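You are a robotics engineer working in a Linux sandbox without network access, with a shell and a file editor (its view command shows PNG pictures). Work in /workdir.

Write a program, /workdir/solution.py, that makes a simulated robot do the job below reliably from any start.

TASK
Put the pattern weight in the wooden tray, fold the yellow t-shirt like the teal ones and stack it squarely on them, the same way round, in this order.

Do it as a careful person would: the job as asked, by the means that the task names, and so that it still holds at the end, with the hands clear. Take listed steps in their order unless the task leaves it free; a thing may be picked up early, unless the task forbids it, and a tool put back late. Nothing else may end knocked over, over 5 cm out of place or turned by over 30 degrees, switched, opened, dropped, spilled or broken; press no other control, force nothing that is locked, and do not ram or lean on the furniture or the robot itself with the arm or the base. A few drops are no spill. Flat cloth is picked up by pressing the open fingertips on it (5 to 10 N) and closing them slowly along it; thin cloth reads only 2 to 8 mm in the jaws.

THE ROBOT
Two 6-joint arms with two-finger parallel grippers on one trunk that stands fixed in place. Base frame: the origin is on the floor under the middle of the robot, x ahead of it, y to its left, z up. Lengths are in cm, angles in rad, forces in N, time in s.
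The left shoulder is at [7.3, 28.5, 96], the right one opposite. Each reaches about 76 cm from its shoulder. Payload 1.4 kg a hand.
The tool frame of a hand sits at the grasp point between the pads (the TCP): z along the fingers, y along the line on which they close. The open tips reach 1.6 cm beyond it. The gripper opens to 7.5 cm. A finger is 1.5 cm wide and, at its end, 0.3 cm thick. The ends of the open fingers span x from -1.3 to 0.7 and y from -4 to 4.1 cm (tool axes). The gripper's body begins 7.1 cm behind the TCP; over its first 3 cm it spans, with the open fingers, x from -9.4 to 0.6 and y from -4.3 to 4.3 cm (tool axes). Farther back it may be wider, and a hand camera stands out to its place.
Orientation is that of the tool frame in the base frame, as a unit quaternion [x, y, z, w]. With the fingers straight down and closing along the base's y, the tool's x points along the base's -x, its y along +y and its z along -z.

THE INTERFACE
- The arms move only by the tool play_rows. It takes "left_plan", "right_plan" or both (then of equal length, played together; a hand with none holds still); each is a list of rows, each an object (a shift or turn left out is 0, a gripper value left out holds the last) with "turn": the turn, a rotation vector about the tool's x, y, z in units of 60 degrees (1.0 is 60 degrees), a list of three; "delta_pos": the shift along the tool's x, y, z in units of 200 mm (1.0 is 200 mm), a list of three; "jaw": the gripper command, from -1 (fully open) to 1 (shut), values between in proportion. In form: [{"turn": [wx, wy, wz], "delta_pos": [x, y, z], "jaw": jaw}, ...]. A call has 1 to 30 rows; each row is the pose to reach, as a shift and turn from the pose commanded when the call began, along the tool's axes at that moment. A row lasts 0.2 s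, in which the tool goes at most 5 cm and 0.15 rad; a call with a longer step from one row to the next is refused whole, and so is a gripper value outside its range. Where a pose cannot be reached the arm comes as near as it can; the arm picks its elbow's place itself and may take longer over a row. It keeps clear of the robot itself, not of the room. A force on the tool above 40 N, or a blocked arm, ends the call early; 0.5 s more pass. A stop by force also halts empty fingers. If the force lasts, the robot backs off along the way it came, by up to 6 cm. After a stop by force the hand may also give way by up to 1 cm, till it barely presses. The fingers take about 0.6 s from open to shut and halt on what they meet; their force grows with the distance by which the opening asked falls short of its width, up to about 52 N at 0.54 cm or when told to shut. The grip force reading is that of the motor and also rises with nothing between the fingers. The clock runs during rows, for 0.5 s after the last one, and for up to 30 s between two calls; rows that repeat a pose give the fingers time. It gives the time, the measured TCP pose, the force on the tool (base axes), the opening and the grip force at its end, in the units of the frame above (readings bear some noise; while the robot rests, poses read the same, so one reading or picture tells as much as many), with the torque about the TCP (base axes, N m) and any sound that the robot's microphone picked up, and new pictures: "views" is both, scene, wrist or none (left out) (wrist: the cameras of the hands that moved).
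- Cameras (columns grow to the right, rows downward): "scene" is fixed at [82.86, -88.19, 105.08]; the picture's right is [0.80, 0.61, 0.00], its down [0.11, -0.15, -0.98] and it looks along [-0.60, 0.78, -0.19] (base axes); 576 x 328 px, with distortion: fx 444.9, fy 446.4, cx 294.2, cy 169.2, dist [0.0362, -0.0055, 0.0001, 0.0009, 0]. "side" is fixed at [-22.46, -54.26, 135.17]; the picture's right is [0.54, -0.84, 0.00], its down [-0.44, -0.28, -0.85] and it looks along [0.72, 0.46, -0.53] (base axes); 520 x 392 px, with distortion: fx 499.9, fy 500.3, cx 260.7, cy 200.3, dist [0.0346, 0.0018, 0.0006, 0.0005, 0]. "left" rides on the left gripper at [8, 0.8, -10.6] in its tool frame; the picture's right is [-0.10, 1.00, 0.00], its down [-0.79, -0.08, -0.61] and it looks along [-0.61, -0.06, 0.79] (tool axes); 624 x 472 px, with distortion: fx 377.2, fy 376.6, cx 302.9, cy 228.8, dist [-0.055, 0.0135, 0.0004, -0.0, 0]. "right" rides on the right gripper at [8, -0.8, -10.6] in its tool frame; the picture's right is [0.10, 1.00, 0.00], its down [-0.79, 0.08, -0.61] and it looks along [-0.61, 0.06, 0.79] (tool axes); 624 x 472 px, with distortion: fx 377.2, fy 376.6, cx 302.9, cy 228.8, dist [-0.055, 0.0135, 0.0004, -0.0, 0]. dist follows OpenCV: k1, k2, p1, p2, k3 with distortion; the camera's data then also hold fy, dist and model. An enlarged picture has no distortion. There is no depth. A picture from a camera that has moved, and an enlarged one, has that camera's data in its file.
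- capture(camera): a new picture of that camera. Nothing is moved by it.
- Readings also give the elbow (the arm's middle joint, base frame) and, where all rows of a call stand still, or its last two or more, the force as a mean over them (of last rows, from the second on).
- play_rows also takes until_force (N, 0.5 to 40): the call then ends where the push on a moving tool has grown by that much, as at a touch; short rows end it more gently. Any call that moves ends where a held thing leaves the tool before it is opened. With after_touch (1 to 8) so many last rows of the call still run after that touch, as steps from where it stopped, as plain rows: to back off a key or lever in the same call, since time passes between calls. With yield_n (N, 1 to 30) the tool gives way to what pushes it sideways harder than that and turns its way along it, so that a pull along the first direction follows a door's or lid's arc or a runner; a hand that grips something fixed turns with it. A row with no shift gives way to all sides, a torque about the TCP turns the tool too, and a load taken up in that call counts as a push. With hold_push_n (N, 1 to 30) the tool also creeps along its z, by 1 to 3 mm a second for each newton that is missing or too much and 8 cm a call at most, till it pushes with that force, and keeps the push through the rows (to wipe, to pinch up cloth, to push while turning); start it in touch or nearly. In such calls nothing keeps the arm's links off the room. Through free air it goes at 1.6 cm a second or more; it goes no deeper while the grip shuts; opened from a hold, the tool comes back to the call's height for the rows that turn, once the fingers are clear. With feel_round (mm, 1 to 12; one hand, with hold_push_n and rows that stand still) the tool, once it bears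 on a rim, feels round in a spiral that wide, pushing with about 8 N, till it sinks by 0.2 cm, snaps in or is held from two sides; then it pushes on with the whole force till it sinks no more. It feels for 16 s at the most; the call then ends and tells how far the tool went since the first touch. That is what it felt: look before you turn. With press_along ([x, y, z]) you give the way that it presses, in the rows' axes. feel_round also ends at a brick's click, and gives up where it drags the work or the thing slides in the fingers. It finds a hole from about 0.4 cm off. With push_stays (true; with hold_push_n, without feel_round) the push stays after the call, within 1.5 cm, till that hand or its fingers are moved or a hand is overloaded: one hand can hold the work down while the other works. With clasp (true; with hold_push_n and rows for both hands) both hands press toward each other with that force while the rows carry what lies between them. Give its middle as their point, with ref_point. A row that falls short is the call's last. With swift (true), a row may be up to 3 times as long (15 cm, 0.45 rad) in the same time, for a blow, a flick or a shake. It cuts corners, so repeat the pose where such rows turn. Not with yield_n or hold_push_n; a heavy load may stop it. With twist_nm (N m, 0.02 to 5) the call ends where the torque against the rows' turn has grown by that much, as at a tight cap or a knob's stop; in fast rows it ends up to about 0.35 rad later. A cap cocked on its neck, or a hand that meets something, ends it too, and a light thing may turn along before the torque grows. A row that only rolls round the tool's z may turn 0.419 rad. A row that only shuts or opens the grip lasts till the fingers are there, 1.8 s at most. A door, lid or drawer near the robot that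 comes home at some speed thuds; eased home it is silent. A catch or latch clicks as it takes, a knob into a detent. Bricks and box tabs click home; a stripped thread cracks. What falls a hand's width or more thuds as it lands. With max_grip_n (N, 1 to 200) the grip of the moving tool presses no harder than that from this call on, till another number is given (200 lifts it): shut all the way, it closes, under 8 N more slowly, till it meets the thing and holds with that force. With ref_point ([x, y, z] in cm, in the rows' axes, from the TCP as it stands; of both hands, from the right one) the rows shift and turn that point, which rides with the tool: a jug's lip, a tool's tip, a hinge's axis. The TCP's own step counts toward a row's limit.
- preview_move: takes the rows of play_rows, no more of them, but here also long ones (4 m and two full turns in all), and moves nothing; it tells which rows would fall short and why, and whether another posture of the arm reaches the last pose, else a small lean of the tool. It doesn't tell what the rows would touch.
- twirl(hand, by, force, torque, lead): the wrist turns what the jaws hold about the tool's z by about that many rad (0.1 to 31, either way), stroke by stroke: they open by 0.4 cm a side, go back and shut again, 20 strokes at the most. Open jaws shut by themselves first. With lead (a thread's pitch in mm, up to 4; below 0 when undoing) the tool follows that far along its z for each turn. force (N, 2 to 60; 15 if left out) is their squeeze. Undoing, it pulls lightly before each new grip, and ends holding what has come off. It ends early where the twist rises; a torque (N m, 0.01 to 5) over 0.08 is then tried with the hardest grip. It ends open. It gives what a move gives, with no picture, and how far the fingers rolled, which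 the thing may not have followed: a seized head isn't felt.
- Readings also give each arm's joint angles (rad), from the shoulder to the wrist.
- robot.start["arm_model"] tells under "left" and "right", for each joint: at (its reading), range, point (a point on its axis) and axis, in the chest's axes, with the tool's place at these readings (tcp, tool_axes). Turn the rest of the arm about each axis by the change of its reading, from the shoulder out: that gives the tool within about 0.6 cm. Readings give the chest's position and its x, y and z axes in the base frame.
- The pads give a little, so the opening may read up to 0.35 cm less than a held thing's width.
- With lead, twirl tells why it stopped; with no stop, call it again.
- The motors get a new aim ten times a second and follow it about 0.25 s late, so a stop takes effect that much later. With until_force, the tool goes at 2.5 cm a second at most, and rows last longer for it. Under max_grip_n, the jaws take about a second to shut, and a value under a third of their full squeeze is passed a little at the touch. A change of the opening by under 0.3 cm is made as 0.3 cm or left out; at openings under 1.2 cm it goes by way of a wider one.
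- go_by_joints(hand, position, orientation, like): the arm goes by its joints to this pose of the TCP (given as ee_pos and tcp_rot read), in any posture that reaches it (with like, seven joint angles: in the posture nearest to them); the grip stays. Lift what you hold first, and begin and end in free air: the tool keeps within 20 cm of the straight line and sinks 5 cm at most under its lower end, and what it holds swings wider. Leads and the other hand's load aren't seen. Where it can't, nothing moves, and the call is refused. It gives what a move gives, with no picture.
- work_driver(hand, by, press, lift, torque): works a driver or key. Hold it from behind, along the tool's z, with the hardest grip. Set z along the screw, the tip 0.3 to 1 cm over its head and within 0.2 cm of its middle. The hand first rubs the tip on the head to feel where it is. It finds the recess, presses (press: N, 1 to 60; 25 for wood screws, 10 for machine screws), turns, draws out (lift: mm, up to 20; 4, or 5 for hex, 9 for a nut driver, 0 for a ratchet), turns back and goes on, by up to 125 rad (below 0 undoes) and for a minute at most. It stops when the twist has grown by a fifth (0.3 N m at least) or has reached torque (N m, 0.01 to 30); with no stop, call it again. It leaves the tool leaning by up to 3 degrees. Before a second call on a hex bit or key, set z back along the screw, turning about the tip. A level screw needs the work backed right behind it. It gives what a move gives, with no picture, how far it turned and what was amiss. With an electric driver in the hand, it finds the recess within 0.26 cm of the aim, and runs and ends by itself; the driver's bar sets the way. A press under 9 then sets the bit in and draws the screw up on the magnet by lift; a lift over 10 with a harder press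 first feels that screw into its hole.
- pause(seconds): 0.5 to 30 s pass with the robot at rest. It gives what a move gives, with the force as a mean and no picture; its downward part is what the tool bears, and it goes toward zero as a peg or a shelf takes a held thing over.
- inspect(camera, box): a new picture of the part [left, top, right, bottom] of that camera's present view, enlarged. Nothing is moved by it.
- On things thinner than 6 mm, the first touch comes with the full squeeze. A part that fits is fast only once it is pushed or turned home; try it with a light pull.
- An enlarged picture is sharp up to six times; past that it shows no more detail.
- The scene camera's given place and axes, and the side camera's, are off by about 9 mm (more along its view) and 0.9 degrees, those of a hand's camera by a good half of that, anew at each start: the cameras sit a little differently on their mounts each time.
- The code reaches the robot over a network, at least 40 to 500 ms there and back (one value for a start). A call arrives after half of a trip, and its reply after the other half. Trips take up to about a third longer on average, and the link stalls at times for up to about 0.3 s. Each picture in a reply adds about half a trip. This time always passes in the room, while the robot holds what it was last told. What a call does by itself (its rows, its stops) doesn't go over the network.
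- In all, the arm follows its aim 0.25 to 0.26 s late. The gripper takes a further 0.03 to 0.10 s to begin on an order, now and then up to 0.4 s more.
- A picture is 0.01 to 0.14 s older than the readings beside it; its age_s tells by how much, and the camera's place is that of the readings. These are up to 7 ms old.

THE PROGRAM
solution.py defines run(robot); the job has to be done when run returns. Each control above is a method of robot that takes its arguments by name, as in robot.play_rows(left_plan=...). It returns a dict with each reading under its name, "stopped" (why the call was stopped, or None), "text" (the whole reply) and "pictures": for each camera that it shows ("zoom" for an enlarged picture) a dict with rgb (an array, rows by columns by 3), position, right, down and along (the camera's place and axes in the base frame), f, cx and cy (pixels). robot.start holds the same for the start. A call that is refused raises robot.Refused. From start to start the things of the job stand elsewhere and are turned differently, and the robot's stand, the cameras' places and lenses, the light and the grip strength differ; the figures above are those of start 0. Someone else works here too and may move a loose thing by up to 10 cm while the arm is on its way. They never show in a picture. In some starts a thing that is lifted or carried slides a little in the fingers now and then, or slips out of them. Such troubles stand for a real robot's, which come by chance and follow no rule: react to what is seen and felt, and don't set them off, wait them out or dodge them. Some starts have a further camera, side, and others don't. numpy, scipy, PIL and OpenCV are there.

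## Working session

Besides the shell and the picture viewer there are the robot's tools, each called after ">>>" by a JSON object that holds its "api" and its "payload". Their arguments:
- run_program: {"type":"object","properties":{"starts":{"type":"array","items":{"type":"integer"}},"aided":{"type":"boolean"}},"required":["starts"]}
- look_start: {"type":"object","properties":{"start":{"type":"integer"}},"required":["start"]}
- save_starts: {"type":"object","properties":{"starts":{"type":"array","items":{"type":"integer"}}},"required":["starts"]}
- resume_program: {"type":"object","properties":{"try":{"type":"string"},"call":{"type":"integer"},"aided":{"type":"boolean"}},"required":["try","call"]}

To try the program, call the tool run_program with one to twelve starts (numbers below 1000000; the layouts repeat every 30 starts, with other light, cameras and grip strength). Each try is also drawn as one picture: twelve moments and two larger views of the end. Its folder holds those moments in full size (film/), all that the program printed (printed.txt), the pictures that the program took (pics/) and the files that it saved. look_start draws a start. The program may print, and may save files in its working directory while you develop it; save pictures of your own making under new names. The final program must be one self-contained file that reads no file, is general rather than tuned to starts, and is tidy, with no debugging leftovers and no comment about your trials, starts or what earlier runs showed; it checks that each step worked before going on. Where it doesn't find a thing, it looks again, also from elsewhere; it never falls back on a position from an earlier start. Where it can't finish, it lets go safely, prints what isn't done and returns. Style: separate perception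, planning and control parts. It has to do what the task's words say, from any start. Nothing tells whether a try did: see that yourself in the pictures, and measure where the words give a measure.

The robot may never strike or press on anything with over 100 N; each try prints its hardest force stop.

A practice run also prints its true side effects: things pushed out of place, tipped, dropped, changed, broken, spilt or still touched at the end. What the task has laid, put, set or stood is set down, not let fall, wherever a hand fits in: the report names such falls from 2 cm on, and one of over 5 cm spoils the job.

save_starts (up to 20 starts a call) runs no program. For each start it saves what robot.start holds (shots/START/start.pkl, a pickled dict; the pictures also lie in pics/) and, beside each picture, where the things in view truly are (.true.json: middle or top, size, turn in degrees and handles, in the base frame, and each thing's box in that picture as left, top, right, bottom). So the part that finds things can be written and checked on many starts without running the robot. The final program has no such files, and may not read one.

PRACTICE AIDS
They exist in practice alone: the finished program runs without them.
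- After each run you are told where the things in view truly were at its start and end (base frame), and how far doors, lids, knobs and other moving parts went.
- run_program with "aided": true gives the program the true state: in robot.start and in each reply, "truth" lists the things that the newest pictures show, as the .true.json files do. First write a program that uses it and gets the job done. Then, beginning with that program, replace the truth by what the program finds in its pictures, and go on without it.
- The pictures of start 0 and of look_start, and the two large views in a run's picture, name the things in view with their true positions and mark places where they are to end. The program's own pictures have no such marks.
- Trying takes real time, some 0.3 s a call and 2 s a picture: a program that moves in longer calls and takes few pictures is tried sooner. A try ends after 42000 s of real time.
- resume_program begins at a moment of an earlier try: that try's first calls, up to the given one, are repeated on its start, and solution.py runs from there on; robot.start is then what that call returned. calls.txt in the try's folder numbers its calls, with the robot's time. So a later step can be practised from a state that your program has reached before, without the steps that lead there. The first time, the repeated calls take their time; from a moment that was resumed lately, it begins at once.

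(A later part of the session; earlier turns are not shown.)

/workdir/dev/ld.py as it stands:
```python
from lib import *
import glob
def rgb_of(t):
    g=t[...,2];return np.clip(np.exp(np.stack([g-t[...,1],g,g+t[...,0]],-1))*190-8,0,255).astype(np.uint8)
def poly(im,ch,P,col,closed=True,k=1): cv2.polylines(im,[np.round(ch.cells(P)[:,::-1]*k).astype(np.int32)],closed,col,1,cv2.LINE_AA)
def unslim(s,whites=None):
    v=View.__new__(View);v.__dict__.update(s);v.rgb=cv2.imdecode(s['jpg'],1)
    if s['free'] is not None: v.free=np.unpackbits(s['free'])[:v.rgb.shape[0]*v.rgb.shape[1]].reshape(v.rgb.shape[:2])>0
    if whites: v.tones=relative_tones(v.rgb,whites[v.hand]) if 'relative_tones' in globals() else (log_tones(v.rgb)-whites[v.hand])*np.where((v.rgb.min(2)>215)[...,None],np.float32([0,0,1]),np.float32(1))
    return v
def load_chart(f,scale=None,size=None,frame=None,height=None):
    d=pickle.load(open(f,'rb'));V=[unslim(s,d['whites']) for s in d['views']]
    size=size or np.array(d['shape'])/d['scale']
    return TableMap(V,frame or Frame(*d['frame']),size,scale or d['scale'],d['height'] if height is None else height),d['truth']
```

>>> {"api": "run_program", "payload": {"starts": [200,201,202,203,204,205,206,207,208,209,210,211], "aided": true}}

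```text
start 200: the program ran to its end; ended at 689 s after 252 calls; force stops 0; side effects: none; picture: runs/048_start200/film.png
truly, at the start (base frame, cm): pattern weight middle [38.7, -33.4, 75.8], turned -123.0 degrees; wooden tray top [35.0, 17.5, 74.5], turned 90.0 degrees; yellow t-shirt middle [39.4, -9.4, 76.4], its own corners (two of the hem, then the upper outer ends) [[38.2, -6.9, 74.2], [35.0, -1.5, 74.3], [37.3, -1.1, 74.4], [43.8, -15.0, 74.1]], the middle of its top edge [42.7, 2.2, 74.2], 26% lying open; wooden tray middle [35.0, 17.5, 75.1], turned -90.0 degrees; folded teal t-shirt middle [42.0, -55.5, 77.0], turned -101.0 degrees; folded teal t-shirt middle [42.5, -55.1, 75.0], turned -103.0 degrees
truly, at the end (base frame, cm): pattern weight middle [34.5, 16.3, 76.3], turned -58.0 degrees; wooden tray top [34.9, 17.8, 74.5], turned 91.0 degrees; yellow t-shirt middle [40.7, -55.5, 79.4], its own corners (two of the hem, then the upper outer ends) [[49.9, -53.7, 79.6], [48.8, -65.0, 79.5], [36.1, -61.8, 79.5], [41.2, -57.0, 78.5]], the middle of its top edge [49.1, -58.7, 78.9], 27% lying open; wooden tray middle [34.9, 17.8, 75.1], turned -89.0 degrees; folded teal t-shirt middle [42.4, -54.8, 77.0], turned -103.0 degrees; folded teal t-shirt middle [42.5, -54.6, 75.0], turned -104.0 degrees
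Done.
real 2330

start 201: the program ran to its end; ended at 1979 s after 720 calls; force stops 0; side effects: none; picture: runs/048_start201/film.png
truly, at the start (base frame, cm): pattern weight middle [31.0, -17.0, 75.8], turned 32.0 degrees; wooden tray top [45.0, 27.5, 74.5], turned 90.0 degrees; yellow t-shirt middle [48.7, 0.9, 76.4], its own corners (two of the hem, then the upper outer ends) [[47.1, 3.1, 74.2], [43.0, 7.8, 74.3], [45.2, 8.6, 74.4], [54.1, -3.9, 74.1]], the middle of its top edge [49.9, 12.8, 74.2], 26% lying open; wooden tray middle [45.0, 27.5, 75.1], turned -90.0 degrees; folded teal t-shirt middle [47.7, -47.8, 77.0], turned -97.0 degrees; folded teal t-shirt middle [48.2, -47.4, 75.0], turned -99.0 degrees
truly, at the end (base frame, cm): pattern weight middle [43.3, 28.0, 76.3], turned 91.0 degrees; wooden tray top [45.0, 27.5, 74.5], turned 90.0 degrees; yellow t-shirt middle [46.3, -46.6, 79.3], its own corners (two of the hem, then the upper outer ends) [[56.2, -42.5, 79.1], [54.4, -53.6, 79.3], [44.6, -50.6, 79.4], [46.8, -41.5, 78.9]], the middle of its top edge [55.3, -49.3, 78.9], 29% lying open; wooden tray middle [45.0, 27.5, 75.1], turned -90.0 degrees; folded teal t-shirt middle [47.2, -47.2, 77.0], turned -99.0 degrees; folded teal t-shirt middle [47.5, -47.1, 75.0], turned -100.0 degrees
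Done.
real 6056

start 202: the program ran to its end; ended at 690 s after 265 calls; force stops 0; side effects: none; picture: runs/048_start202/film.png
truly, at the start (base frame, cm): pattern weight middle [57.6, -27.9, 75.8], turned -123.0 degrees; wooden tray top [45.0, 17.5, 74.5], turned 90.0 degrees; yellow t-shirt middle [49.3, -9.4, 76.4], its own corners (two of the hem, then the upper outer ends) [[46.8, -8.1, 74.2], [41.2, -5.5, 74.3], [42.8, -3.9, 74.4], [56.2, -11.5, 74.1]], the middle of its top edge [45.4, 1.9, 74.2], 26% lying open; wooden tray middle [45.0, 17.5, 75.1], turned -90.0 degrees; folded teal t-shirt middle [48.8, -56.2, 77.0], turned -51.0 degrees; folded teal t-shirt middle [48.7, -56.0, 75.0], turned -54.0 degrees
truly, at the end (base frame, cm): pattern weight middle [44.4, 17.6, 76.3], turned -45.0 degrees; wooden tray top [45.0, 17.5, 74.5], turned 90.0 degrees; yellow t-shirt middle [48.6, -55.3, 79.6], its own corners (two of the hem, then the upper outer ends) [[54.2, -47.2, 79.2], [58.4, -50.9, 79.8], [46.9, -61.0, 79.9], [48.0, -50.4, 79.5]], the middle of its top edge [56.6, -50.5, 79.8], 27% lying open; wooden tray middle [45.0, 17.5, 75.1], turned -90.0 degrees; folded teal t-shirt middle [50.1, -55.1, 77.0], turned -50.0 degrees; folded teal t-shirt middle [50.3, -55.8, 75.0], turned -51.0 degrees
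Done.
real 2162

start 203: the program ran to its end; ended at 2302 s after 899 calls; force stops 0; side effects: ct pile was pushed out of place; picture: runs/048_start203/film.png
truly, at the start (base frame, cm): pattern weight middle [34.7, 9.2, 75.8], turned 147.0 degrees; wooden tray top [15.9, 47.7, 74.5], turned 135.0 degrees; yellow t-shirt middle [35.7, 27.2, 76.4], its own corners (two of the hem, then the upper outer ends) [[32.9, 26.9, 74.2], [26.8, 25.9, 74.3], [27.3, 28.2, 74.4], [42.6, 29.2, 74.1]], the middle of its top edge [26.2, 34.4, 74.2], 26% lying open; wooden tray middle [15.9, 47.7, 75.1], turned -45.0 degrees; beeswax middle [36.8, 75.0, 75.1], turned 135.0 degrees
truly, at the end (base frame, cm): pattern weight middle [17.2, 49.9, 76.3], turned -119.0 degrees; wooden tray top [15.6, 47.9, 74.5], turned 136.0 degrees; yellow t-shirt middle [54.8, 13.1, 75.5], its own corners (two of the hem, then the upper outer ends) [[65.9, 13.7, 75.5], [58.1, 4.4, 75.0], [53.2, 10.9, 74.5], [54.1, 17.1, 74.7]], the middle of its top edge [63.7, 8.7, 74.7], 28% lying open; wooden tray middle [15.6, 47.9, 75.1], turned -44.0 degrees
^^^^^^^^^^^^^^^^^^^^^^^^^^^^
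  File "solution.py", line 2496, in take
    if r['time_s'] > DEV.cap: raise TimeoutError('cap')
                              ^^^^^^^^^^^^^^^^^^^^^^^^^
TimeoutError: cap

real 7699

start 204: the program ran to its end; ended at 648 s after 264 calls; force stops 0; side effects: none; picture: runs/048_start204/film.png
truly, at the start (base frame, cm): pattern weight middle [42.3, -24.1, 75.8], turned -41.0 degrees; wooden tray top [40.0, 22.5, 74.5], turned 90.0 degrees; yellow t-shirt middle [43.2, -4.5, 76.4], its own corners (two of the hem, then the upper outer ends) [[40.9, -2.8, 74.2], [35.6, 0.3, 74.3], [37.4, 1.8, 74.4], [49.8, -7.4, 74.1]], the middle of its top edge [40.6, 7.2, 74.2], 26% lying open; wooden tray middle [40.0, 22.5, 75.1], turned -90.0 degrees; folded teal t-shirt middle [45.9, -51.3, 77.0], turned -67.0 degrees; folded teal t-shirt middle [46.2, -50.2, 75.0], turned -70.0 degrees
truly, at the end (base frame, cm): pattern weight middle [40.5, 22.3, 76.3], turned 6.0 degrees; wooden tray top [40.0, 22.5, 74.5], turned 90.0 degrees; yellow t-shirt middle [43.6, -50.6, 79.5], its own corners (two of the hem, then the upper outer ends) [[50.9, -43.2, 78.2], [54.9, -54.0, 80.2], [42.5, -55.9, 78.9], [44.1, -47.2, 78.5]], the middle of its top edge [52.9, -49.4, 78.9], 28% lying open; wooden tray middle [40.0, 22.5, 75.1], turned -90.0 degrees; folded teal t-shirt middle [44.5, -50.2, 77.0], turned -70.0 degrees; folded teal t-shirt middle [44.7, -49.6, 75.0], turned -71.0 degrees
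Done.
real 2175

start 205: the program ran to its end; ended at 929 s after 368 calls; force stops 0; side effects: ct tee on the floor; picture: runs/048_start205/film.png
truly, at the start (base frame, cm): pattern weight middle [36.4, -32.6, 75.8], turned -33.0 degrees; wooden tray top [45.0, 22.5, 74.5], turned 90.0 degrees; yellow t-shirt middle [53.9, -4.4, 76.4], its own corners (two of the hem, then the upper outer ends) [[52.1, -2.3, 74.2], [47.7, 1.9, 74.3], [49.7, 2.9, 74.4], [59.7, -8.7, 74.1]], the middle of its top edge [54.0, 7.6, 74.2], 26% lying open; wooden tray middle [45.0, 22.5, 75.1], turned -90.0 degrees; folded teal t-shirt middle [57.0, -53.0, 77.0], turned -91.0 degrees
truly, at the end (base frame, cm): pattern weight middle [44.6, 22.1, 76.3], turned 50.0 degrees; wooden tray top [45.0, 22.5, 74.5], turned 90.0 degrees; yellow t-shirt middle [20.5, -9.2, 3.9], its own corners (two of the hem, then the upper outer ends) [[17.7, -16.5, 3.5], [12.5, -26.6, 0.2], [22.4, -14.7, 5.5], [29.7, 5.1, 0.1]], the middle of its top edge [21.2, 2.7, 6.4], 32% lying open; wooden tray middle [45.0, 22.5, 75.1], turned -90.0 degrees; folded teal t-shirt middle [57.0, -53.0, 77.0], turned -91.0 degrees
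Stopped: the yellow t-shirt is lost from sight.
Not done: folding the yellow t-shirt neatly and stacking it.
real 4385

start 206: the program ran to its end; ended at 675 s after 252 calls; force stops 0; side effects: none; picture: runs/048_start206/film.png
truly, at the start (base frame, cm): pattern weight middle [37.7, -26.0, 75.8], turned -145.0 degrees; wooden tray top [50.0, 22.5, 74.5], turned 90.0 degrees; yellow t-shirt middle [51.4, -0.3, 76.4], its own corners (two of the hem, then the upper outer ends) [[50.1, 2.2, 74.2], [46.8, 7.4, 74.3], [49.0, 7.8, 74.4], [56.1, -5.8, 74.1]], the middle of its top edge [54.3, 11.3, 74.2], 26% lying open; wooden tray middle [50.0, 22.5, 75.1], turned -90.0 degrees
truly, at the end (base frame, cm): pattern weight middle [49.5, 22.9, 76.3], turned -69.0 degrees; wooden tray top [50.0, 22.5, 74.5], turned 90.0 degrees; yellow t-shirt middle [52.3, -52.9, 79.3], its own corners (two of the hem, then the upper outer ends) [[59.6, -48.6, 79.0], [60.6, -54.7, 79.0], [55.7, -57.1, 78.9], [54.9, -55.6, 78.9]], the middle of its top edge [61.8, -52.1, 78.3], 27% lying open; wooden tray middle [50.0, 22.5, 75.1], turned -90.0 degrees; folded teal t-shirt middle [52.7, -52.5, 77.0], turned -79.0 degrees; folded teal t-shirt middle [53.1, -51.9, 75.0], turned -81.0 degrees
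Done.
real 2272

start 207: the program ran to its end; ended at 2302 s after 767 calls; force stops 1, the hardest at 40 N; side effects: ct pile was pushed out of place; picture: runs/048_start207/film.png
truly, at the start (base frame, cm): pattern weight middle [41.7, -13.5, 75.8], turned -58.0 degrees; wooden tray top [55.0, 37.5, 74.5], turned 90.0 degrees; yellow t-shirt middle [59.3, 6.5, 76.4], its own corners (two of the hem, then the upper outer ends) [[57.7, 8.8, 74.2], [53.8, 13.6, 74.3], [56.0, 14.3, 74.4], [64.5, 1.5, 74.1]], the middle of its top edge [60.9, 18.4, 74.2], 26% lying open; wooden tray middle [55.0, 37.5, 75.1], turned -90.0 degrees; folded teal t-shirt middle [57.0, -31.7, 77.0], turned -115.0 degrees; folded teal t-shirt middle [57.2, -31.6, 75.0], turned -118.0 degrees
truly, at the end (base frame, cm): pattern weight middle [53.9, 37.4, 76.3], turned 1.0 degrees; wooden tray top [55.0, 37.5, 74.5], turned 90.0 degrees; yellow t-shirt middle [50.7, -30.6, 79.4], its own corners (two of the hem, then the upper outer ends) [[59.1, -26.8, 78.6], [59.1, -39.6, 77.6], [50.4, -34.2, 78.5], [56.5, -29.0, 78.9]], the middle of its top edge [60.0, -32.7, 78.4], 30% lying open; folded teal t-shirt middle [51.2, -30.1, 77.0], turned -89.0 degrees; folded teal t-shirt middle [51.6, -28.5, 75.0], turned -95.0 degrees; wooden tray middle [55.0, 37.5, 75.1], turned -90.0 degrees
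^^^^^^^^^^^^^^^^^^^^^^^^^^^^
  File "solution.py", line 2496, in take
    if r['time_s'] > DEV.cap: raise TimeoutError('cap')
                              ^^^^^^^^^^^^^^^^^^^^^^^^^
TimeoutError: cap

real 7654

start 208: the program ran to its end; ended at 2303 s after 907 calls; force stops 0; side effects: none; picture: runs/048_start208/film.png
truly, at the start (base frame, cm): pattern weight middle [56.6, -38.8, 75.8], turned -131.0 degrees; wooden tray top [50.0, 12.5, 74.5], turned 90.0 degrees; yellow t-shirt middle [56.9, -11.8, 76.4], its own corners (two of the hem, then the upper outer ends) [[55.0, -9.8, 74.2], [50.3, -5.7, 74.3], [52.3, -4.6, 74.4], [62.9, -15.7, 74.1]], the middle of its top edge [56.4, 0.2, 74.2], 26% lying open; wooden tray middle [50.0, 12.5, 75.1], turned -90.0 degrees; folded teal t-shirt middle [47.8, -57.6, 77.0], turned -78.0 degrees; folded teal t-shirt middle [48.2, -56.7, 75.0], turned -81.0 degrees
truly, at the end (base frame, cm): pattern weight middle [45.4, 11.7, 76.3], turned -74.0 degrees; wooden tray top [50.0, 12.5, 74.5], turned 90.0 degrees; yellow t-shirt middle [55.3, -14.5, 74.8], its own corners (two of the hem, then the upper outer ends) [[37.1, -1.9, 74.5], [39.7, -29.1, 74.8], [70.8, -23.6, 74.7], [66.4, 3.7, 74.6]], the middle of its top edge [69.6, -19.9, 75.3], 74% lying open; wooden tray middle [50.0, 12.5, 75.1], turned -90.0 degrees
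^^^^^^^^^^^^^^^^^^^^^^^^^^^^
  File "solution.py", line 2496, in take
    if r['time_s'] > DEV.cap: raise TimeoutError('cap')
                              ^^^^^^^^^^^^^^^^^^^^^^^^^
TimeoutError: cap

real 7463

start 209: the program ran to its end; ended at 848 s after 341 calls; force stops 0; side effects: none; picture: runs/048_start209/film.png
truly, at the start (base frame, cm): pattern weight middle [54.9, -30.9, 75.8], turned -31.0 degrees; wooden tray top [50.0, 17.5, 74.5], turned 90.0 degrees; yellow t-shirt middle [60.3, -8.5, 76.4], its own corners (two of the hem, then the upper outer ends) [[57.9, -7.0, 74.2], [52.5, -4.1, 74.3], [54.2, -2.6, 74.4], [67.0, -11.1, 74.1]], the middle of its top edge [57.1, 3.1, 74.2], 26% lying open; folded teal t-shirt middle [43.7, -55.6, 77.0], turned -78.0 degrees; folded teal t-shirt middle [44.1, -54.6, 75.0], turned -80.0 degrees; wooden tray middle [50.0, 17.5, 75.1], turned -90.0 degrees
truly, at the end (base frame, cm): pattern weight middle [49.5, 17.5, 76.3], turned 48.0 degrees; wooden tray top [50.0, 17.5, 74.5], turned 90.0 degrees; yellow t-shirt middle [42.7, -55.9, 79.4], its own corners (two of the hem, then the upper outer ends) [[48.5, -48.4, 79.6], [53.6, -61.9, 79.0], [47.1, -62.0, 79.4], [47.4, -55.5, 79.7]], the middle of its top edge [51.9, -54.6, 78.2], 29% lying open; folded teal t-shirt middle [42.8, -55.7, 77.0], turned -77.0 degrees; folded teal t-shirt middle [43.2, -55.0, 75.0], turned -79.0 degrees; wooden tray middle [50.0, 17.5, 75.1], turned -90.0 degrees
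Done.
real 2684

start 210: the program ran to its end; ended at 771 s after 298 calls; force stops 0; side effects: none; picture: runs/048_start210/film.png
truly, at the start (base frame, cm): pattern weight middle [53.4, -35.1, 75.8], turned -31.0 degrees; wooden tray top [50.0, 12.5, 74.5], turned 90.0 degrees; yellow t-shirt middle [52.6, -12.9, 76.4], its own corners (two of the hem, then the upper outer ends) [[51.4, -10.4, 74.2], [48.3, -5.1, 74.3], [50.5, -4.7, 74.4], [57.0, -18.6, 74.1]], the middle of its top edge [56.0, -1.4, 74.2], 26% lying open; wooden tray middle [50.0, 12.5, 75.1], turned -90.0 degrees; folded teal t-shirt middle [55.7, -61.7, 77.0], turned -116.0 degrees; folded teal t-shirt middle [55.9, -61.5, 75.0], turned -119.0 degrees
truly, at the end (base frame, cm): pattern weight middle [49.4, 12.9, 76.3], turned 40.0 degrees; wooden tray top [50.0, 12.5, 74.5], turned 90.0 degrees; yellow t-shirt middle [54.2, -61.4, 79.5], its own corners (two of the hem, then the upper outer ends) [[62.9, -59.4, 78.5], [59.2, -69.3, 78.9], [53.4, -66.7, 79.0], [58.3, -64.5, 79.4]], the middle of its top edge [62.1, -66.4, 78.2], 29% lying open; wooden tray middle [50.0, 12.5, 75.1], turned -90.0 degrees
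Done.
real 2521

start 211: the program ran to its end; ended at 1730 s after 713 calls; force stops 0; side effects: none; picture: runs/048_start211/film.png
truly, at the start (base frame, cm): pattern weight middle [47.6, -24.8, 75.8], turned -86.0 degrees; wooden tray top [45.0, 17.5, 74.5], turned 90.0 degrees; yellow t-shirt middle [48.0, -8.1, 76.4], its own corners (two of the hem, then the upper outer ends) [[45.7, -6.5, 74.2], [40.4, -3.3, 74.3], [42.2, -1.9, 74.4], [54.6, -10.9, 74.1]], the middle of its top edge [45.3, 3.6, 74.2], 27% lying open; wooden tray middle [45.0, 17.5, 75.1], turned -90.0 degrees; folded teal t-shirt middle [58.0, -58.0, 77.0], turned -104.0 degrees; folded teal t-shirt middle [58.4, -57.7, 75.0], turned -107.0 degrees
truly, at the end (base frame, cm): pattern weight middle [45.1, 18.2, 76.3], turned -12.0 degrees; wooden tray top [45.0, 17.5, 74.5], turned 90.0 degrees; yellow t-shirt middle [56.3, -57.2, 79.3], its own corners (two of the hem, then the upper outer ends) [[65.4, -54.6, 78.9], [63.2, -64.9, 79.0], [61.1, -57.3, 79.9], [60.0, -61.8, 79.1]], the middle of its top edge [65.5, -59.6, 78.4], 31% lying open; wooden tray middle [45.0, 17.5, 75.1], turned -90.0 degrees
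Done.
real 5347
```

```bash
cd /workdir/dev; python3 dg.py 048 | cut -c1-900; python3 st.py 048 330 4
```

```text
200:  L2 F@6 s4 <9: 18.2x18.1 q0.27 j0.51 n64 y-1.5> P4 <11: 18.4x17.6 q0.38 j0.48 n60 y-0.8> S0.39 P3 <12: 18.4x17.7 q0.36 j0.58 n55 y-0.7> S0.32
201:  L2 F@6 T1(3,14.4) T-1(0,12.8) s4 s11 <12: 18.1x18.6 q0.45 j0.63 n66 y-1.2> P4 <14: 18.3x20.2 q0.50 j0.87 n57 y-0.5> S1.09 L3 P5 F@24 T-1(3,13.8) s4 <28: 17.7x16.2 q0.22 j0.44 n61 y-1.> P3 <30: 17.9x18. q0.37 j0.76 n38 y-1.3> S0.60 L2 P3 F@36 <38: 18.5x17.6 q0.43 j1.09 n47 y0.5> P3 <40: 18.2x18.5 q0.35 j0.55 n64 y-1.2> S0.39 P3 <41: 18.1x18.6 q0.36 j0.56 n58 y-1.5> S0.36
202:  L1 F@4 T1(3,12.4) s4 <8: 17.x17.3 q0.46 j0.59 n34 y-0.5> P5 <10: 18.4x17.6 q0.62 j0.80 n60 y-1.2> S0.46 P5 <11: 18.4x17.8 q0.55 j0.84 n70 y-1.5> S0.44
203:  L1 P2 F@3 s4 <6: 17.5x18.4 q0.31 j0.66 n37 y-2.5> L4 F@18 s4 <21: 19.2x17.2 q0.46 j0.67 n44 y1.> P4 <23: 19.5x20.6 q0.92 j1.07 n40 y2.5> S1.17 L4 P4 F@32 s4 <35: 18.6x18.6 q0.24 j0.55 n55 y0.5> P5 <37: 18.5x20.3 q0.54 j0.85 n71 y0.2> S0.79 L4 P3 F@48 s4 <51: 19.x18. q0.51 j0.97 n54 y0.8> P5 EXC
204:  L2 F@6 s4 s4 <10: 17.7x17.2 q0.21 j0.37 n50 y-2.> P4 <12: 17.9x17.5 q0.24 j0.32 n79 y-1.2> S0.42 P5 <13: 18.1x17.6 q0.27 j0.37 n76 y-1.3> S0.37
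205:  L2 F@6 T1(3,13.5) <9: 17.6x15.5 q0.21 j0.35 n39 y-2.5>
206:  L2 F@6 s4 <9: 19.8x17.2 q0.53 j1.14 n51 y-1.> P4 <11: 18.8x17. q0.31 j0.80 n75 y-0.3> S0.32 P3 <12: 18.8x17.1 q0.39 j0.83 n74 y-0.5> S0.27
207:  L4 F@24 s4 s11 s4 <29: 19.3x19.3 q0.74 j1.51 n07 y0.5> L4 F@43 T1(3,13.5) s4 s18 <48: 16.9x18.1 q0.63 j0.66 n24 y1.3> P2 <50: 18.3x19.5 q0.44 j0.83 n60 y-1.2> S0.56 P1 !force/spr@50 P3 EXC
208:  L2 F@6 T1(1,12.8) s4 s4 s11 <12: 18.5x18.9 q0.32 j0.56 n58 y-0.3> P3 <14: 17.9x20.4 q0.36 j0.69 n51 y0.3> S0.78 L3 P4 F@26 s4 <29: 18.x19.5 q0.54 j0.88 n24 y0.3> P3 <31: 17.8x20.6 q0.34 j0.63 n40 y0.> S0.80 L4 P4 F@43 s4 <46: 19.x20. q0.57 j0.78 n77 y-1.2> P3 <48: 18.4x20.1 q0.41 j0.50 n75 y-0.7> S0.94 P4 !out_of_reach/spr@52 EXC
209:  L2 F@8 s4 s27 <12: 19.3x19.3 q0.74 j0.76 n25 y-2.5> P5 <14: 18.9x18.7 q0.49 j0.43 n61 y-1.7> S0.41 P7 <15: 18.9x18.6 q0.50 j0.53 n59 y-1.7> S0.26
210:  L2 F@6 s4 s4 <10: 18.3x17.5 q0.54 j1.25 n29 y-2.5> P4 <12: 18.7x19.2 q0.58 j0.74 n45 y-1.8> S0.42 P5 <13: 18.8x18.9 q0.55 j0.79 n41 y-0.5> S0.25
211:  L4 F@10 T1(3,14.1) s4 s27 <15: 17.x19.5 q0.56 j0.53 n20 y-1.> P5 <17: 18.5x18.3 q0.62 j0.72 n39 y1.> S0.33 L4 P6 F@29 s4 <32: 19.4x19.5 q0.59 j0.70 n68 y-0.5> P6 <34: 18.8x19.5 q0.47 j0.70 n49 y0.2> S0.77 P8 <35: 18.7x19.6 q0.43 j0.72 n46 y0.> S0.40
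```

View /workdir/tmp/m.png

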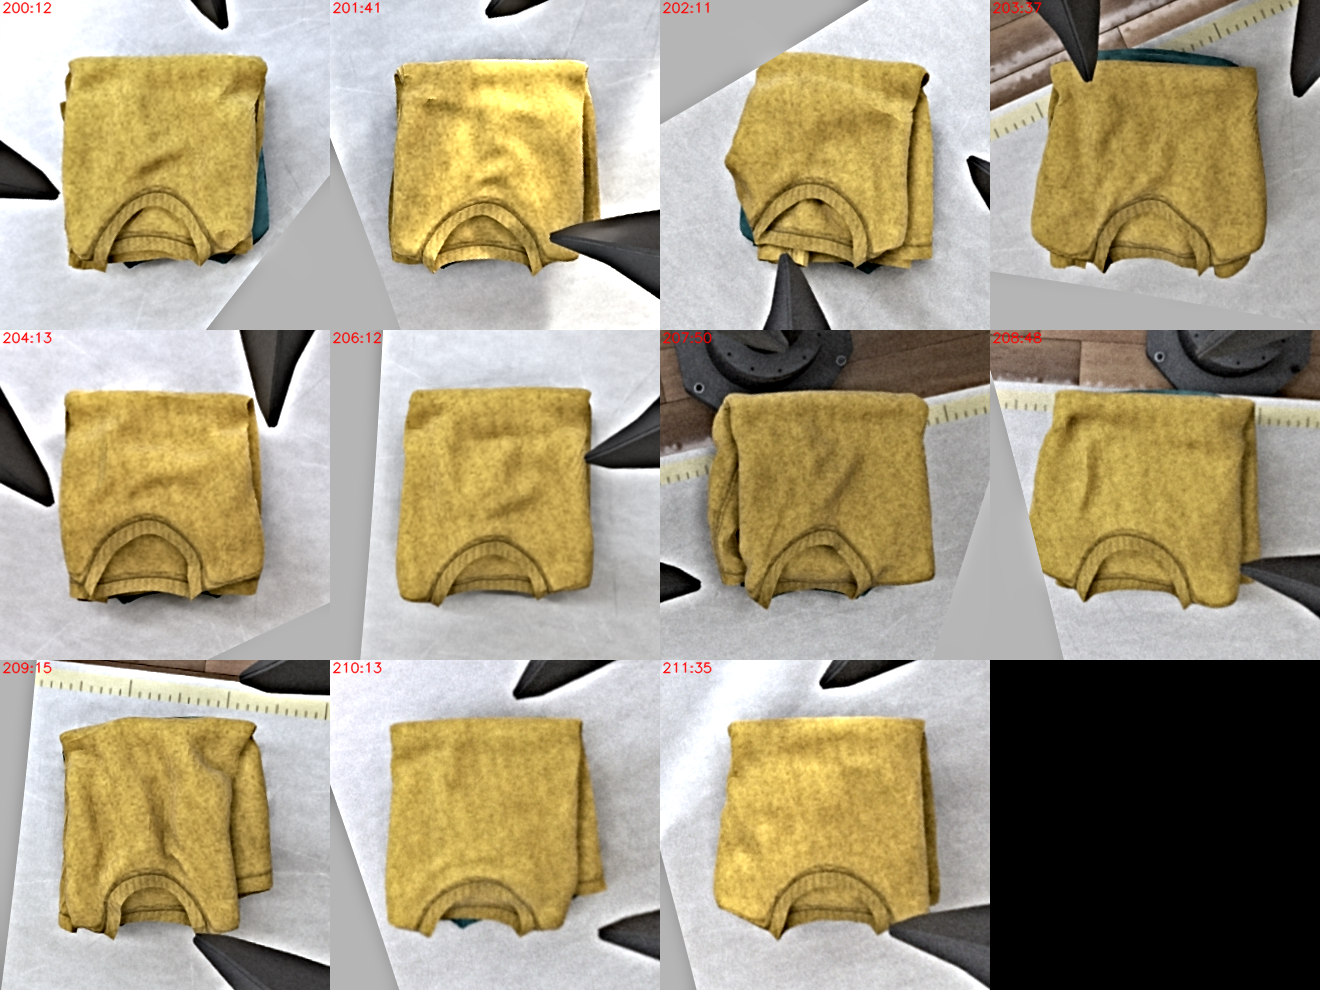

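```bash
cd /workdir/dev; grep -n "CHART\|BLOCKED\|SITE" ../runs/048_start205/log.txt | cut -c1-160 | head -40; awk '/CHART ch09/{f=1} f' ../runs/048_start205/log.txt | grep -v "photograph" | cut -c1-200 | head -70
```

```text
59:SITE [25. -3.] 0 table [22.8  0. ] 0 [(array([43.9, 22.9]), 180, array([18.7, 11.7])), (array([ 56.4, -52.1]), 179, array([18.2, 17.6]))]
64:CHART ch01_run call 60
79:CHART ch02_hand_ call 72
97:CHART ch03_run call 87
116:CHART ch04_run call 103
136:CHART ch05_run call 119
155:CHART ch06_run call 135
181:CHART ch07_tuck_ call 153
195:CHART ch08_tuck_ call 163
210:CHART ch09_run call 174
213:SITE [25. -3.] 0 table [22.8  0. ] 0 [(array([43.9, 22.9]), 180, array([18.7, 11.7])), (array([ 56.4, -52.1]), 179, array([18.2, 17.6]))]
218:CHART ch10_run call 178
237:CHART ch11_run call 194
257:CHART ch12_run call 211
279:CHART ch13_run call 230
298:CHART ch14_run call 246
318:CHART ch15_run call 262
337:CHART ch16_run call 278
356:CHART ch17_run call 293
372:CHART ch18_run call 306
390:CHART ch19_hand_ call 321
CHART ch09_run call 174
LOOK (0.24, 4.9) -85 area 262
FLAWS [17.6 15.5] 0.90 1.01 0.21 0.35 neck 0.039 [ 9.3 -2.5]
SITE [25. -3.] 0 table [22.8  0. ] 0 [(array([43.9, 22.9]), 180, array([18.7, 11.7])), (array([ 56.4, -52.1]), 179, array([18.2, 17.6]))]
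CHART ch10_run call 178
LOOK (0.24, 4.9) -85 area 269
PINCH {'l': (array([62. ,  2.5]), array([-46,  32,   0])), 'r': (array([ 47. , -10.3]), array([-43,   0,   0]))}
179 t450 +3.7 R1727 pinch/go/travel |l [61.9  2.7 10.1] e[-0.2  0.2  0.1] F[-8  4 -1] w3.99 |r [ 46.6 -10.2  10. ] e[-0.4  0.1  0. ] F[0 0 2] w3.99 g6 
180 t452 +2.6 R1748 pinch/pinch/follow |l [62.1  2.5 -0.3] e[0.1 0.  0.7] F[-2  1  3] w3.99 |r [46.9 -9.9  0.1] e[-0.1  0.4  1.1] F[-2  0  6] w3.99 g5 
181 t454 +1.9 R1779 pinch/pinch/follow |l [62.3  2.3 -0.5] e[ 0.3 -0.2  1. ] F[ 6 -3  5] w0.35 |r [47.3 -9.6 -0.1] e[0.2 0.7 0.9] F[1 1 6] w0.35 g5 
182 t456 +1.4 R1800 carry/glide/follow |l [62.1  2.5  4.8] e[ 0.1  0.  -0.2] F[-3  1 -2] w0.35 |r [47.2 -9.7  5. ] e[ 0.2  0.6 -0. ] F[ 0  0 -1] w0.35 g5 
183 t458 +2.6 R1838 carry/glide/follow |l [72.6  6.3 36.5] e[ 0.1 -0.3 -1.7] F[ 6 -2  2] w0.35 |r [ 72.  -12.5  36.9] e[-0.5  0.1 -1.3] F[-2  0  0] w0.32 g13 
184 t460 +1.8 R1860 carry/glide/follow |l [72.6  7.6 37.6] e[ 0.1 -0.8 -0.6] F[ 5 -2  0] w0.35 |r [ 72.2 -13.5  37.2] e[-0.3  0.8 -1. ] F[5 2 1] w0.32 g16 
185 t464 +4.3 R1923 carry/glide/follow |l [26.8  7.3  0.2] e[ 0.5 -0.4  0.2] F[-3  1  3] w0.35 |r [ 26.8 -13.4   0.6] e[0.5 0.3 0.6] F[-2 -2  3] w0.32 g7 
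186 t466 +1.4 R1943 lay/release/jaws |l [26.7  7.2  0.3] e[ 0.4 -0.5  0.3] F[0 0 0] w4.03 |r [ 26.6 -13.5   0.4] e[0.3 0.3 0.4] F[-1 -2  2] w4.03 g7 
187 t467 +1.2 R1956 shift/glide/follow |l [26.8  7.3 10.1] e[ 0.5 -0.4  0.1] F[ 0  0 -2] w4.03 |r [ 26.9 -13.3  10.2] e[0.6 0.4 0.2] F[ 0 -1 -2] w4.03 g7 
CHART ch11_run call 194
LOOK (0.29, 4.3) -133 area 333
PINCH {'l': (array([24.1, -3. ]), array([-79,  34,   0])), 'r': (array([39.9, -4.8]), array([54, 34,  0]))}
195 t491 +3.6 R1975 pinch/go/travel |l [23.8 -2.5  9.8] e[-0.2  0.5 -0.2] F[ 3 -4  0] w3.99 |r [39.5 -5.1  9.4] e[-0.4 -0.3 -0.6] F[-3 -2  1] w3.99 g4 
196 t494 +2.6 R2002 pinch/pinch/follow |l [24.9 -4.2  0.4] e[ 0.8 -1.2  1.4] F[-2  3  9] w3.99 |r [40.2 -4.4 -0.3] e[0.2 0.5 0.7] F[-2 -2  7] w3.99 g3 
197 t495 +1.4 R2028 pinch/pinch/follow |l [25.5 -4.4  0.6] e[ 1.4 -1.4  1.6] F[0 0 6] w0.59 |r [40.1 -3.9 -0.2] e[0.1 0.9 0.8] F[-2 -1  3] w0.45 g3 
198 t496 +1.2 R2053 carry/glide/follow |l [24.9 -3.4  5.3] e[ 0.8 -0.4  0.3] F[ 0  1 -3] w0.49 |r [39.9 -4.3  5.2] e[0.  0.6 0.2] F[ 0  0 -3] w0.38 g3 
199 t499 +3.1 R2105 carry/glide/follow |l [70.5  4.5 37.1] e[-1.  -1.5 -1.1] F[-7  0 -2] w0.45 |r [71.1 -9.8 37.6] e[-0.4  2.2 -0.6] F[-2  1  0] w0.38 g10 
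200 t503 +3.9 R2171 carry/glide/follow |l [31.2  3.3  1.2] e[ 1.9 -1.   1.2] F[4 0 5] w0.45 |r [ 30.2 -10.    0.6] e[0.9 0.2 0.6] F[-2 -2  6] w0.35 g7 
201 t505 +1.9 R2208 lay/release/jaws |l [31.4  3.2  1.4] e[ 2.1 -1.1  1.4] F[1 0 0] w3.95 |r [ 29.7 -10.3   0. ] e[ 0.4 -0.   0. ] F[-1  0  1] w3.95 g7  left hand out of reach, approached as far as th
202 t506 +1.2 R2225 shift/glide/follow |l [29.7  4.6 10.1] e[0.4 0.3 0.1] F[ 0  1 -2] w3.95 |r [ 30.3 -10.   10.4] e[1.  0.3 0.4] F[ 1 -1 -1] w3.95 g9 
CHART ch12_run call 211
LOOK (0.24, 7.6) -124 area 263
PINCH {'l': (array([43.6,  0.2]), array([-56,  17,   0])), 'r': (array([25.6, -9. ]), array([64, 17,  0]))}
212 t532 +3.1 R2252 pinch/go/travel |l [43.3  0.2 10.2] e[-0.3  0.   0.2] F[ 0 -1  2] w3.99 |r [25.4 -9.5  9.7] e[-0.2 -0.5 -0.3] F[1 0 1] w3.95 g5 
213 t535 +2.6 R2275 pinch/pinch/follow |l [43.5  0.3 -0.3] e[-0.1  0.1  0.7] F[0 0 5] w3.99 |r [25.5 -9.  -0. ] e[-0.1 -0.   0.8] F[-3 -3 18] w3.95 g5 
214 t537 +1.9 R2303 pinch/pinch/follow |l [43.5  0.1 -0.3] e[-0.1 -0.   0.7] F[-2  0  4] w0.35 |r [26.5 -9.1  0. ] e[ 0.9 -0.1  0.5] F[ 0 -1  4] w0.45 g5 
215 t538 +1.2 R2319 carry/glide/follow |l [44.  -0.1  4.9] e[ 0.4 -0.3 -0.1] F[-1  0 -1] w0.35 |r [26.1 -8.6  5.2] e[0.5 0.4 0.2] F[ 1 -1 -2] w0.45 g5 
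216 t541 +3.0 R2355 carry/glide/follow |l [71.   6.7 36.1] e[-0.5 -0.2 -2.1] F[-5  2 -1] w0.32 |r [ 71.3 -12.9  37.3] e[-0.2 -0.  -0.9] F[-3  0  0] w0.42 g15 
217 t542 +1.7 R2375 carry/glide/follow |l [71.5  8.2 36.9] e[-0.  -0.4 -1.3] F[ 8 -4  3] w0.32 |r [ 71.5 -14.1  37.4] e[-0.   0.5 -0.8] F[-4  1 -3] w0.42 g18 
218 t544 +1.6 R2394 carry/glide/follow |l [71.5  9.8 37.9] e[-0.  -0.6 -0.3] F[-6  1 -2] w0.32 |r [ 71.6 -15.9  37.2] e[ 0.1  0.5 -1. ] F[-2  0 -2] w0.42 g21 
219 t546 +1.6 R2410 carry/glide/follow |l [71.6 11.6 37.4] e[ 0.1 -0.5 -0.8] F[ 9 -3  3] w0.32 |r [ 71.6 -17.6  37.1] e[ 0.1  0.5 -1.1] F[6 3 1] w0.42 g24 
220 t547 +1.6 R2424 carry/glide/follow |l [71.6 12.9 37.1] e[ 0.1 -1.  -1.1] F[ 3 -2  0] w0.35 |r [ 71.5 -18.9  36.9] e[-0.   1.  -1.3] F[3 2 0] w0.42 g27 
221 t551 +4.0 R2465 carry/glide/follow |l [29.2 12.8  0. ] e[-0.1 -0.2  0. ] F[-3  2  3] w0.32 |r [ 29.2 -19.1   0.2] e[-0.1 -0.1  0.2] F[ 2 -1  2] w0.42 g15 
222 t553 +1.4 R2481 lay/release/jaws |l [29.2 12.9  0.1] e[-0.1 -0.2  0.1] F[ 0  0 -1] w4.03 |r [ 29.3 -19.    0.1] e[-0.   0.1  0.1] F[2 0 0] w4.03 g15 
223 t554 +1.2 R2490 shift/glide/follow |l [29.9 12.5 10. ] e[ 0.6 -0.5  0. ] F[-1  0 -1] w4.03 |r [ 30.1 -18.7  10.3] e[0.8 0.4 0.3] F[ 0 -1 -2] w4.03 g15 
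CHART ch13_run call 230
LOOK (0.5, 4.1) -14 area 554
PINCH {'l': (array([48.1,  0.7]), array([-36,   6,   0])), 'r': (array([ 31.9, -21.8]), array([-36,   0,   0]))}
231 t578 +3.8 R2505 pinch/go/travel |l [48.1  0.6 10.2] e[-0.  -0.1  0.2] F[-4  5  0] w3.99 |r [ 31.7 -21.8  10.1] e[-0.2  0.1  0.1] F[ 3  1 -1] w3.99 g10 
232 t580 +2.7 R2524 pinch/pinch/follow |l [48.2  0.5 -0.5] e[ 0.1 -0.2  0.5] F[ 2 -1  5] w3.99 |r [ 31.5 -21.7  -0.4] e[-0.4  0.1  0.4] F[-2 -2  8] w3.99 g10 
233 t582 +1.9 R2554 pinch/pinch/follow |l [48.   0.3 -0.5] e[-0.  -0.4  0.5] F[ 4 -4  4] w0.42 |r [ 32.  -21.1  -0.4] e[0.1 0.7 0.4] F[-1 -1  5] w0.42 g10 
234 t584 +1.2 R2573 carry/glide/follow |l [48.2  0.2  4.7] e[ 0.1 -0.4 -0.3] F[ 2 -3 -1] w0.42 |r [ 32.8 -21.2   5.1] e[0.8 0.7 0.1] F[ 0  0 -2] w0.38 g10 
235 t586 +2.7 R2606 carry/glide/follow |l [20.9 10.4 41.5] e[-0.1 -0.2  0.2] F[ 2 -1  2] w0.42 |r [ 21.2 -16.4  41.9] e[0.2 0.2 0.6] F[ 2  0 -3] w0.38 g22 
236 t588 +1.3 R2620 carry/glide/follow |l [20.8 11.3 41.6] e[-0.2 -1.1  0.3] F[ 0 -5  4] w0.42 |r [ 20.8 -17.3  41.8] e[-0.2  1.1  0.5] F[2 3 2] w0.38 g24 
237 t591 +3.8 R2661 carry/glide/follow |l [62.5 10.5  0.5] e[ 0.2 -1.   0.5] F[ 2 -2  1] w0.42 |r [ 62.1 -16.4   0.5] e[-0.2  1.   0.5] F[-6  0  2] w0.38 g14 
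238 t592 +1.0 R2670 lay/release/jaws |l [62.9 11.3  0.4] e[ 0.6 -0.2  0.4] F[1 1 1] w4.03 |r [ 62.3 -17.2   0.5] e[0.  0.3 0.5] F[-2 -1  1] w3.95 g14 
239 t594 +1.3 R2681 shift/glide/follow |l [62.8 11.4 11. ] e[ 0.5 -0.1  1. ] F[-1  0  0] w4.03 |r [ 62.9 -17.2  10.5] e[0.6 0.3 0.5] F[-2 -1 -1] w3.95 g15 
CHART ch14_run call 246
LOOK (0.48, 3.7) 3 area 533
LIE False [64.5 -2.5] 171 31 0.58 cr 0.158 nk 0.000 [array([21.1, -1.8]), array([21. , 12.9])]
PINCH {'l': (array([38.1, 11.5]), array([37,  0,  0])), 'r': (array([ 59.4, -17. ]), array([36, 16,  0]))}
247 t618 +3.5 R2697 pinch/go/travel |l [37.9 11.5 10. ] e[-0.2  0.   0. ] F[1 0 2] w3.99 |r [ 59.2 -17.    9.9] e[-0.2  0.  -0.1] F[-3  0  0] w3.95 g19 
248 t621 +2.6 R2716 pinch/pinch/follow |l [38.  11.5 -0.5] e[-0.1 -0.   0.5] F[-2  1  6] w3.99 |r [ 59.4 -17.   -0.5] e[-0.1 -0.   0.5] F[5 0 7] w3.99 g19 
249 t622 +1.4 R2738 pinch/pinch/follow |l [38.4 11.1 -0.5] e[ 0.3 -0.4  0.5] F[0 0 6] w0.42 |r [ 59.4 -16.8  -0.4] e[-0.   0.2  0.6] F[-4  0  3] w0.53 g19 
250 t624 +1.4 R2762 carry/glide/follow |l [38.6 11.2  4.9] e[ 0.5 -0.3 -0.1] F[-1  0 -2] w0.38 |r [ 59.7 -16.9   4.7] e[ 0.2  0.1 -0.3] F[ 5  1 -2] w0.42 g18 
251 t627 +2.9 R2801 carry/glide/follow |l [74.1 14.3 37. ] e[-0.4 -0.2 -1.2] F[-9  2 -4] w0.38 |r [ 74.3 -19.9  36.7] e[-0.2  0.7 -1.5] F[2 1 1] w0.42 g24 
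252 t628 +1.7 R2818 carry/glide/follow |l [74.5 15.3 37.5] e[-0.  -1.  -0.7] F[ 1 -2 -2] w0.38 |r [ 74.4 -20.9  36.3] e[-0.1  1.4 -1.9] F[-1  1 -2] w0.42 g26 
253 t632 +4.1 R2860 carry/glide/follow |l [29.3 15.1  0.1] e[-0.  -0.2  0.1] F[-3  1  2] w0.38 |r [ 29.5 -21.2   0.4] e[0.2 0.  0.4] F[-2 -2  6] w0.42 g20 
254 t634 +1.0 R2871 lay/release/jaws |l [29.3 15.1  0. ] e[-0.  -0.1  0. ] F[-3  2  1] w3.99 |r [ 29.2 -21.3   0.1] e[-0.1 -0.   0.1] F[-1 -1  2] w3.99 g20 
255 t635 +1.2 R2879 shift/glide/follow |l [29.9 14.8 10.2] e[ 0.6 -0.4  0.2] F[ 0  0 -2] w3.99 |r [ 30.2 -20.9  10.1] e[0.9 0.4 0.1] F[-1 -1 -1] w4.03 g20 
CHART ch15_run call 262
LOOK (0.55, 3.2) -55 area 624
PINCH {'l': (array([28.4, 14.7]), array([-103,   17,    0])), 'r': (array([47.8,  1.7]), array([56, 17,  0]))}
```

```bash
cd /workdir/dev; cat src/i_spread.py
```

```text
class SpreadStep:
    """Lays the shirt out flat and face down with its collar toward the robot, hanging it by each end in turn."""
    OPENING, INSET, ROOM = 4.0, 1.3, 3.7
    HEM_DROP, SHOULDER_DROP, CLEARANCE = 37.3, 34.2, 4.0
    HEAP_AREA, ROUGH_FIT, GOOD_FIT = 450.0, 42.0, 58.0
    ROUNDS = 25

    def __init__(self, bench):
        self.bench, self.arms, self.reach, self.hands = bench, bench.arms, bench.reach, ClothHands(bench.arms)
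        self.site = choose_site(bench.table, bench.tray)
        self.middle, self.last_held, self.stalled = self.site.world((PATTERN.LENGTH / 2, 0)), None, 0
        self.area = Box(Frame(self.middle, self.site.angle), np.array([PATTERN.LENGTH + 10, 2 * PATTERN.HALF_WIDTH + 5]))

    def run(self):
        """Gives how the shirt lies once it is ready to be folded."""
        held, mishaps = None, 0
        for tried in range(self.ROUNDS):
            patch = self.bench.see_cloth(*((self.middle, 26, 5) if held else (self.bench.cloth.middle, 18, 3)))
            lie = Lie.fitted(patch, self.site.angle + math.pi)
            if held == 'hem' and self.is_ready(lie, min(tried / 20, 1)):
                return lie
            self.stalled = 0 if lie.score > self.GOOD_FIT else self.stalled + 1
            try:
                held, mishaps = self.lay_again(lie, held, mishaps // 2), 0
            except Blocked:
                self.hands.put_down(self.middle)
                held, mishaps = None if mishaps else held, mishaps + 1
        raise Blocked('the yellow t-shirt would not lie flat')

    def is_ready(self, lie, patience):
        """Whether the shirt lies smooth and face down with both sleeves showing; more is let pass as patience runs out."""
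        sleeves = min(lie.extent(side, 21, 29)[1] for side in (1, -1))
        return (lie.score > 72 - 15 * patience and lie.cover() > 0.98 and lie.creases() < 0.01 + 0.1 * patience
                and sleeves > 15.5 - 4 * patience and abs(wrap(lie.frame.angle - math.pi - self.site.angle)) < 0.2 and not lie.is_face_up())

    def choices(self, lie, held):
        """Ends to hang the shirt by, each with a place per hand, the most promising first."""
        ends, patch = ('hem', 'shoulders') if held == 'shoulders' else ('shoulders', 'hem'), lie.patch
        corners = {'hem': [lie.hem_corner(side) for side in (-1, 1)], 'shoulders': [lie.shoulder(side) for side in (-1, 1)]}
        if lie.score > self.GOOD_FIT:
            order = -1 if lie.is_face_up() else 1
            yield from ((end, dict(zip(HANDS, corners[end][::order]))) for end in ends)
        if self.stalled >= 6 and self.stalled % 3 == 0 and patch.area > self.HEAP_AREA:
            sides = [end_corners(patch, self.site.angle + side * math.pi / 2) for side in (1, -1)]
            sides.sort(key=lambda pair: abs(length(pair[0] - pair[1]) - 2 * PATTERN.HALF_WIDTH))
            yield from (('hem', uncrossed(pair)) for pair in sides)
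        if lie.score > (self.ROUGH_FIT if held == 'hem' else self.GOOD_FIT):
            yield from ((end, uncrossed(corners[end])) for end in ends)
        if held and patch.area > self.HEAP_AREA:
            yield ends[0], uncrossed(end_corners(patch, self.site.angle + (ends[0] == 'shoulders') * math.pi))
        if not held:
            yield 'shoulders', dict(zip(HANDS, far_corners(patch, None)))
        yield 'shoulders', uncrossed(far_corners(patch, self.last_held if held else None))

    def lay_again(self, lie, held, skipped):
        """Hang the shirt by an end and lay it, or heap it up where both hands reach it; gives the end that was held."""
        for end, grips in itertools.islice(self.choices(lie, held), 2 * skipped, None):
            crossed = abs(pair_frame(grips).angle) > 1.7
            poses = self.poses_for({other_hand(hand): place for hand, place in grips.items()} if crossed else grips)
            if poses and crossed:
                poses = self.poses_for(self.hand_over(self.take(poses)))
                if not poses:
                    return None
            if poses:
                span = self.take(poses)
                self.push_out(span) if end == 'hem' else self.drag_in(span, held is None)
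                return end
        self.hands.gather(self.bench.grip_place(self.middle, 2.5, self.ROOM), 0.0, lie.patch.middle, self.middle)
        return None

    def poses_for(self, grips):
        """Poses that pinch the cloth near a place per hand, or None."""
        places = {hand: self.bench.grip_place(place, self.INSET, self.ROOM) for hand, place in grips.items()}
        angle = pair_frame(places).angle
        return pinch_poses(self.reach, places, angle + math.pi / 2, 1.2 if abs(angle) < 1 else 0.3)

    def take(self, poses):
        """Pinch the cloth and lift it a little."""
        poses = self.hands.pinch(poses, self.OPENING, dict.fromkeys(HANDS, self.bench.cloth.middle), 10.0)
        span = Span(poses)
        span.width = max(span.width - 0.5, 18)
        self.hands.carry([shifted(poses, 5 * UP)], 25)
        return span

    def hand_over(self, span):
        """Turn two places that the arms would have to cross for until they lie one behind the other; gives them then."""
        table, trail = self.bench.table, -span.frame.local(self.bench.cloth.middle)[0]
        if abs(trail) > 10 and abs(span.frame.angle) > 0.7:
            place, way = np.array([44, np.clip(span.frame.origin[1], -12, 12)]), np.sign(trail * span.frame.angle)
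        else:
            place = np.array([44, np.clip(self.middle[1] + 3, -6, 6)])
            way = 1 if table.local(place - (0, 28))[0] > 3 else -1
        turn = math.copysign(1.45, way * trail)
        spot = Frame(place + (max(15 - table.local(place)[0], 0), 0), turn)
        halfway = Frame(spot.origin + (3, -9 * way), (span.frame.angle + turn) / 2)
        self.hands.carry([span.loosely_at(between(halfway, spot, share), height) for share, height in ((0, 14), (0.6, 8), (0.9, 2), (1, 0))],
                         25, settle=1)
        grips = {other_hand(hand): self.arms.tip(hand)[:2] for hand in HANDS}
        self.hands.release(HANDS, self.OPENING)
        self.bench.see_cloth(spot.origin, 18, 3)
        return grips

    def drag_in(self, span, from_heap):
        """Lay the shirt from far to near, its hem first."""
        drop = self.SHOULDER_DROP
        last = span.limit(self.reach, self.site, np.arange(PATTERN.LENGTH - drop - 3 * from_heap, 15, 0.5), 0, 0.45)
        first = span.limit(self.reach, self.site, np.arange(last + drop + 12, 20, -1.0), drop + self.CLEARANCE, 1.45)
        self.lay(span, first, last, drop)

    def push_out(self, span):
        """Lay the shirt from near to far, its collar first."""
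        drop = self.HEM_DROP
        last = span.limit(self.reach, self.site, np.arange(drop, 20, -0.5), 0, 0.72)
        first = span.limit(self.reach, self.site, np.arange(21 - self.site.origin[0], 15, 1.0), drop + self.CLEARANCE, 1.0)
        self.lay(span, first, last, drop)

    def lay(self, span, first, last, drop):
        site, top, way = self.site, drop + self.CLEARANCE, np.sign(last - first)
        start = Frame(site.world((first, 0)), site.angle)
        self.hands.carry([span.loosely_at(between(span.frame, start, 0.4), 0.6 * top), span.at(site, first, top)], 35, settle=1)
        self.hands.stretch(span, site, first, top)
        path = [(first + 0.5 * way, drop + 1), (first + 3 * way, drop - 3), (last - 2.5 * way, 1.5), (last, 0.0)]
        self.hands.carry([span.at(site, along, height) for along, height in path], 25, settle=1)
        self.last_held = Frame(site.world((last, 0)), site.angle)
        self.hands.release(HANDS, self.OPENING)
```

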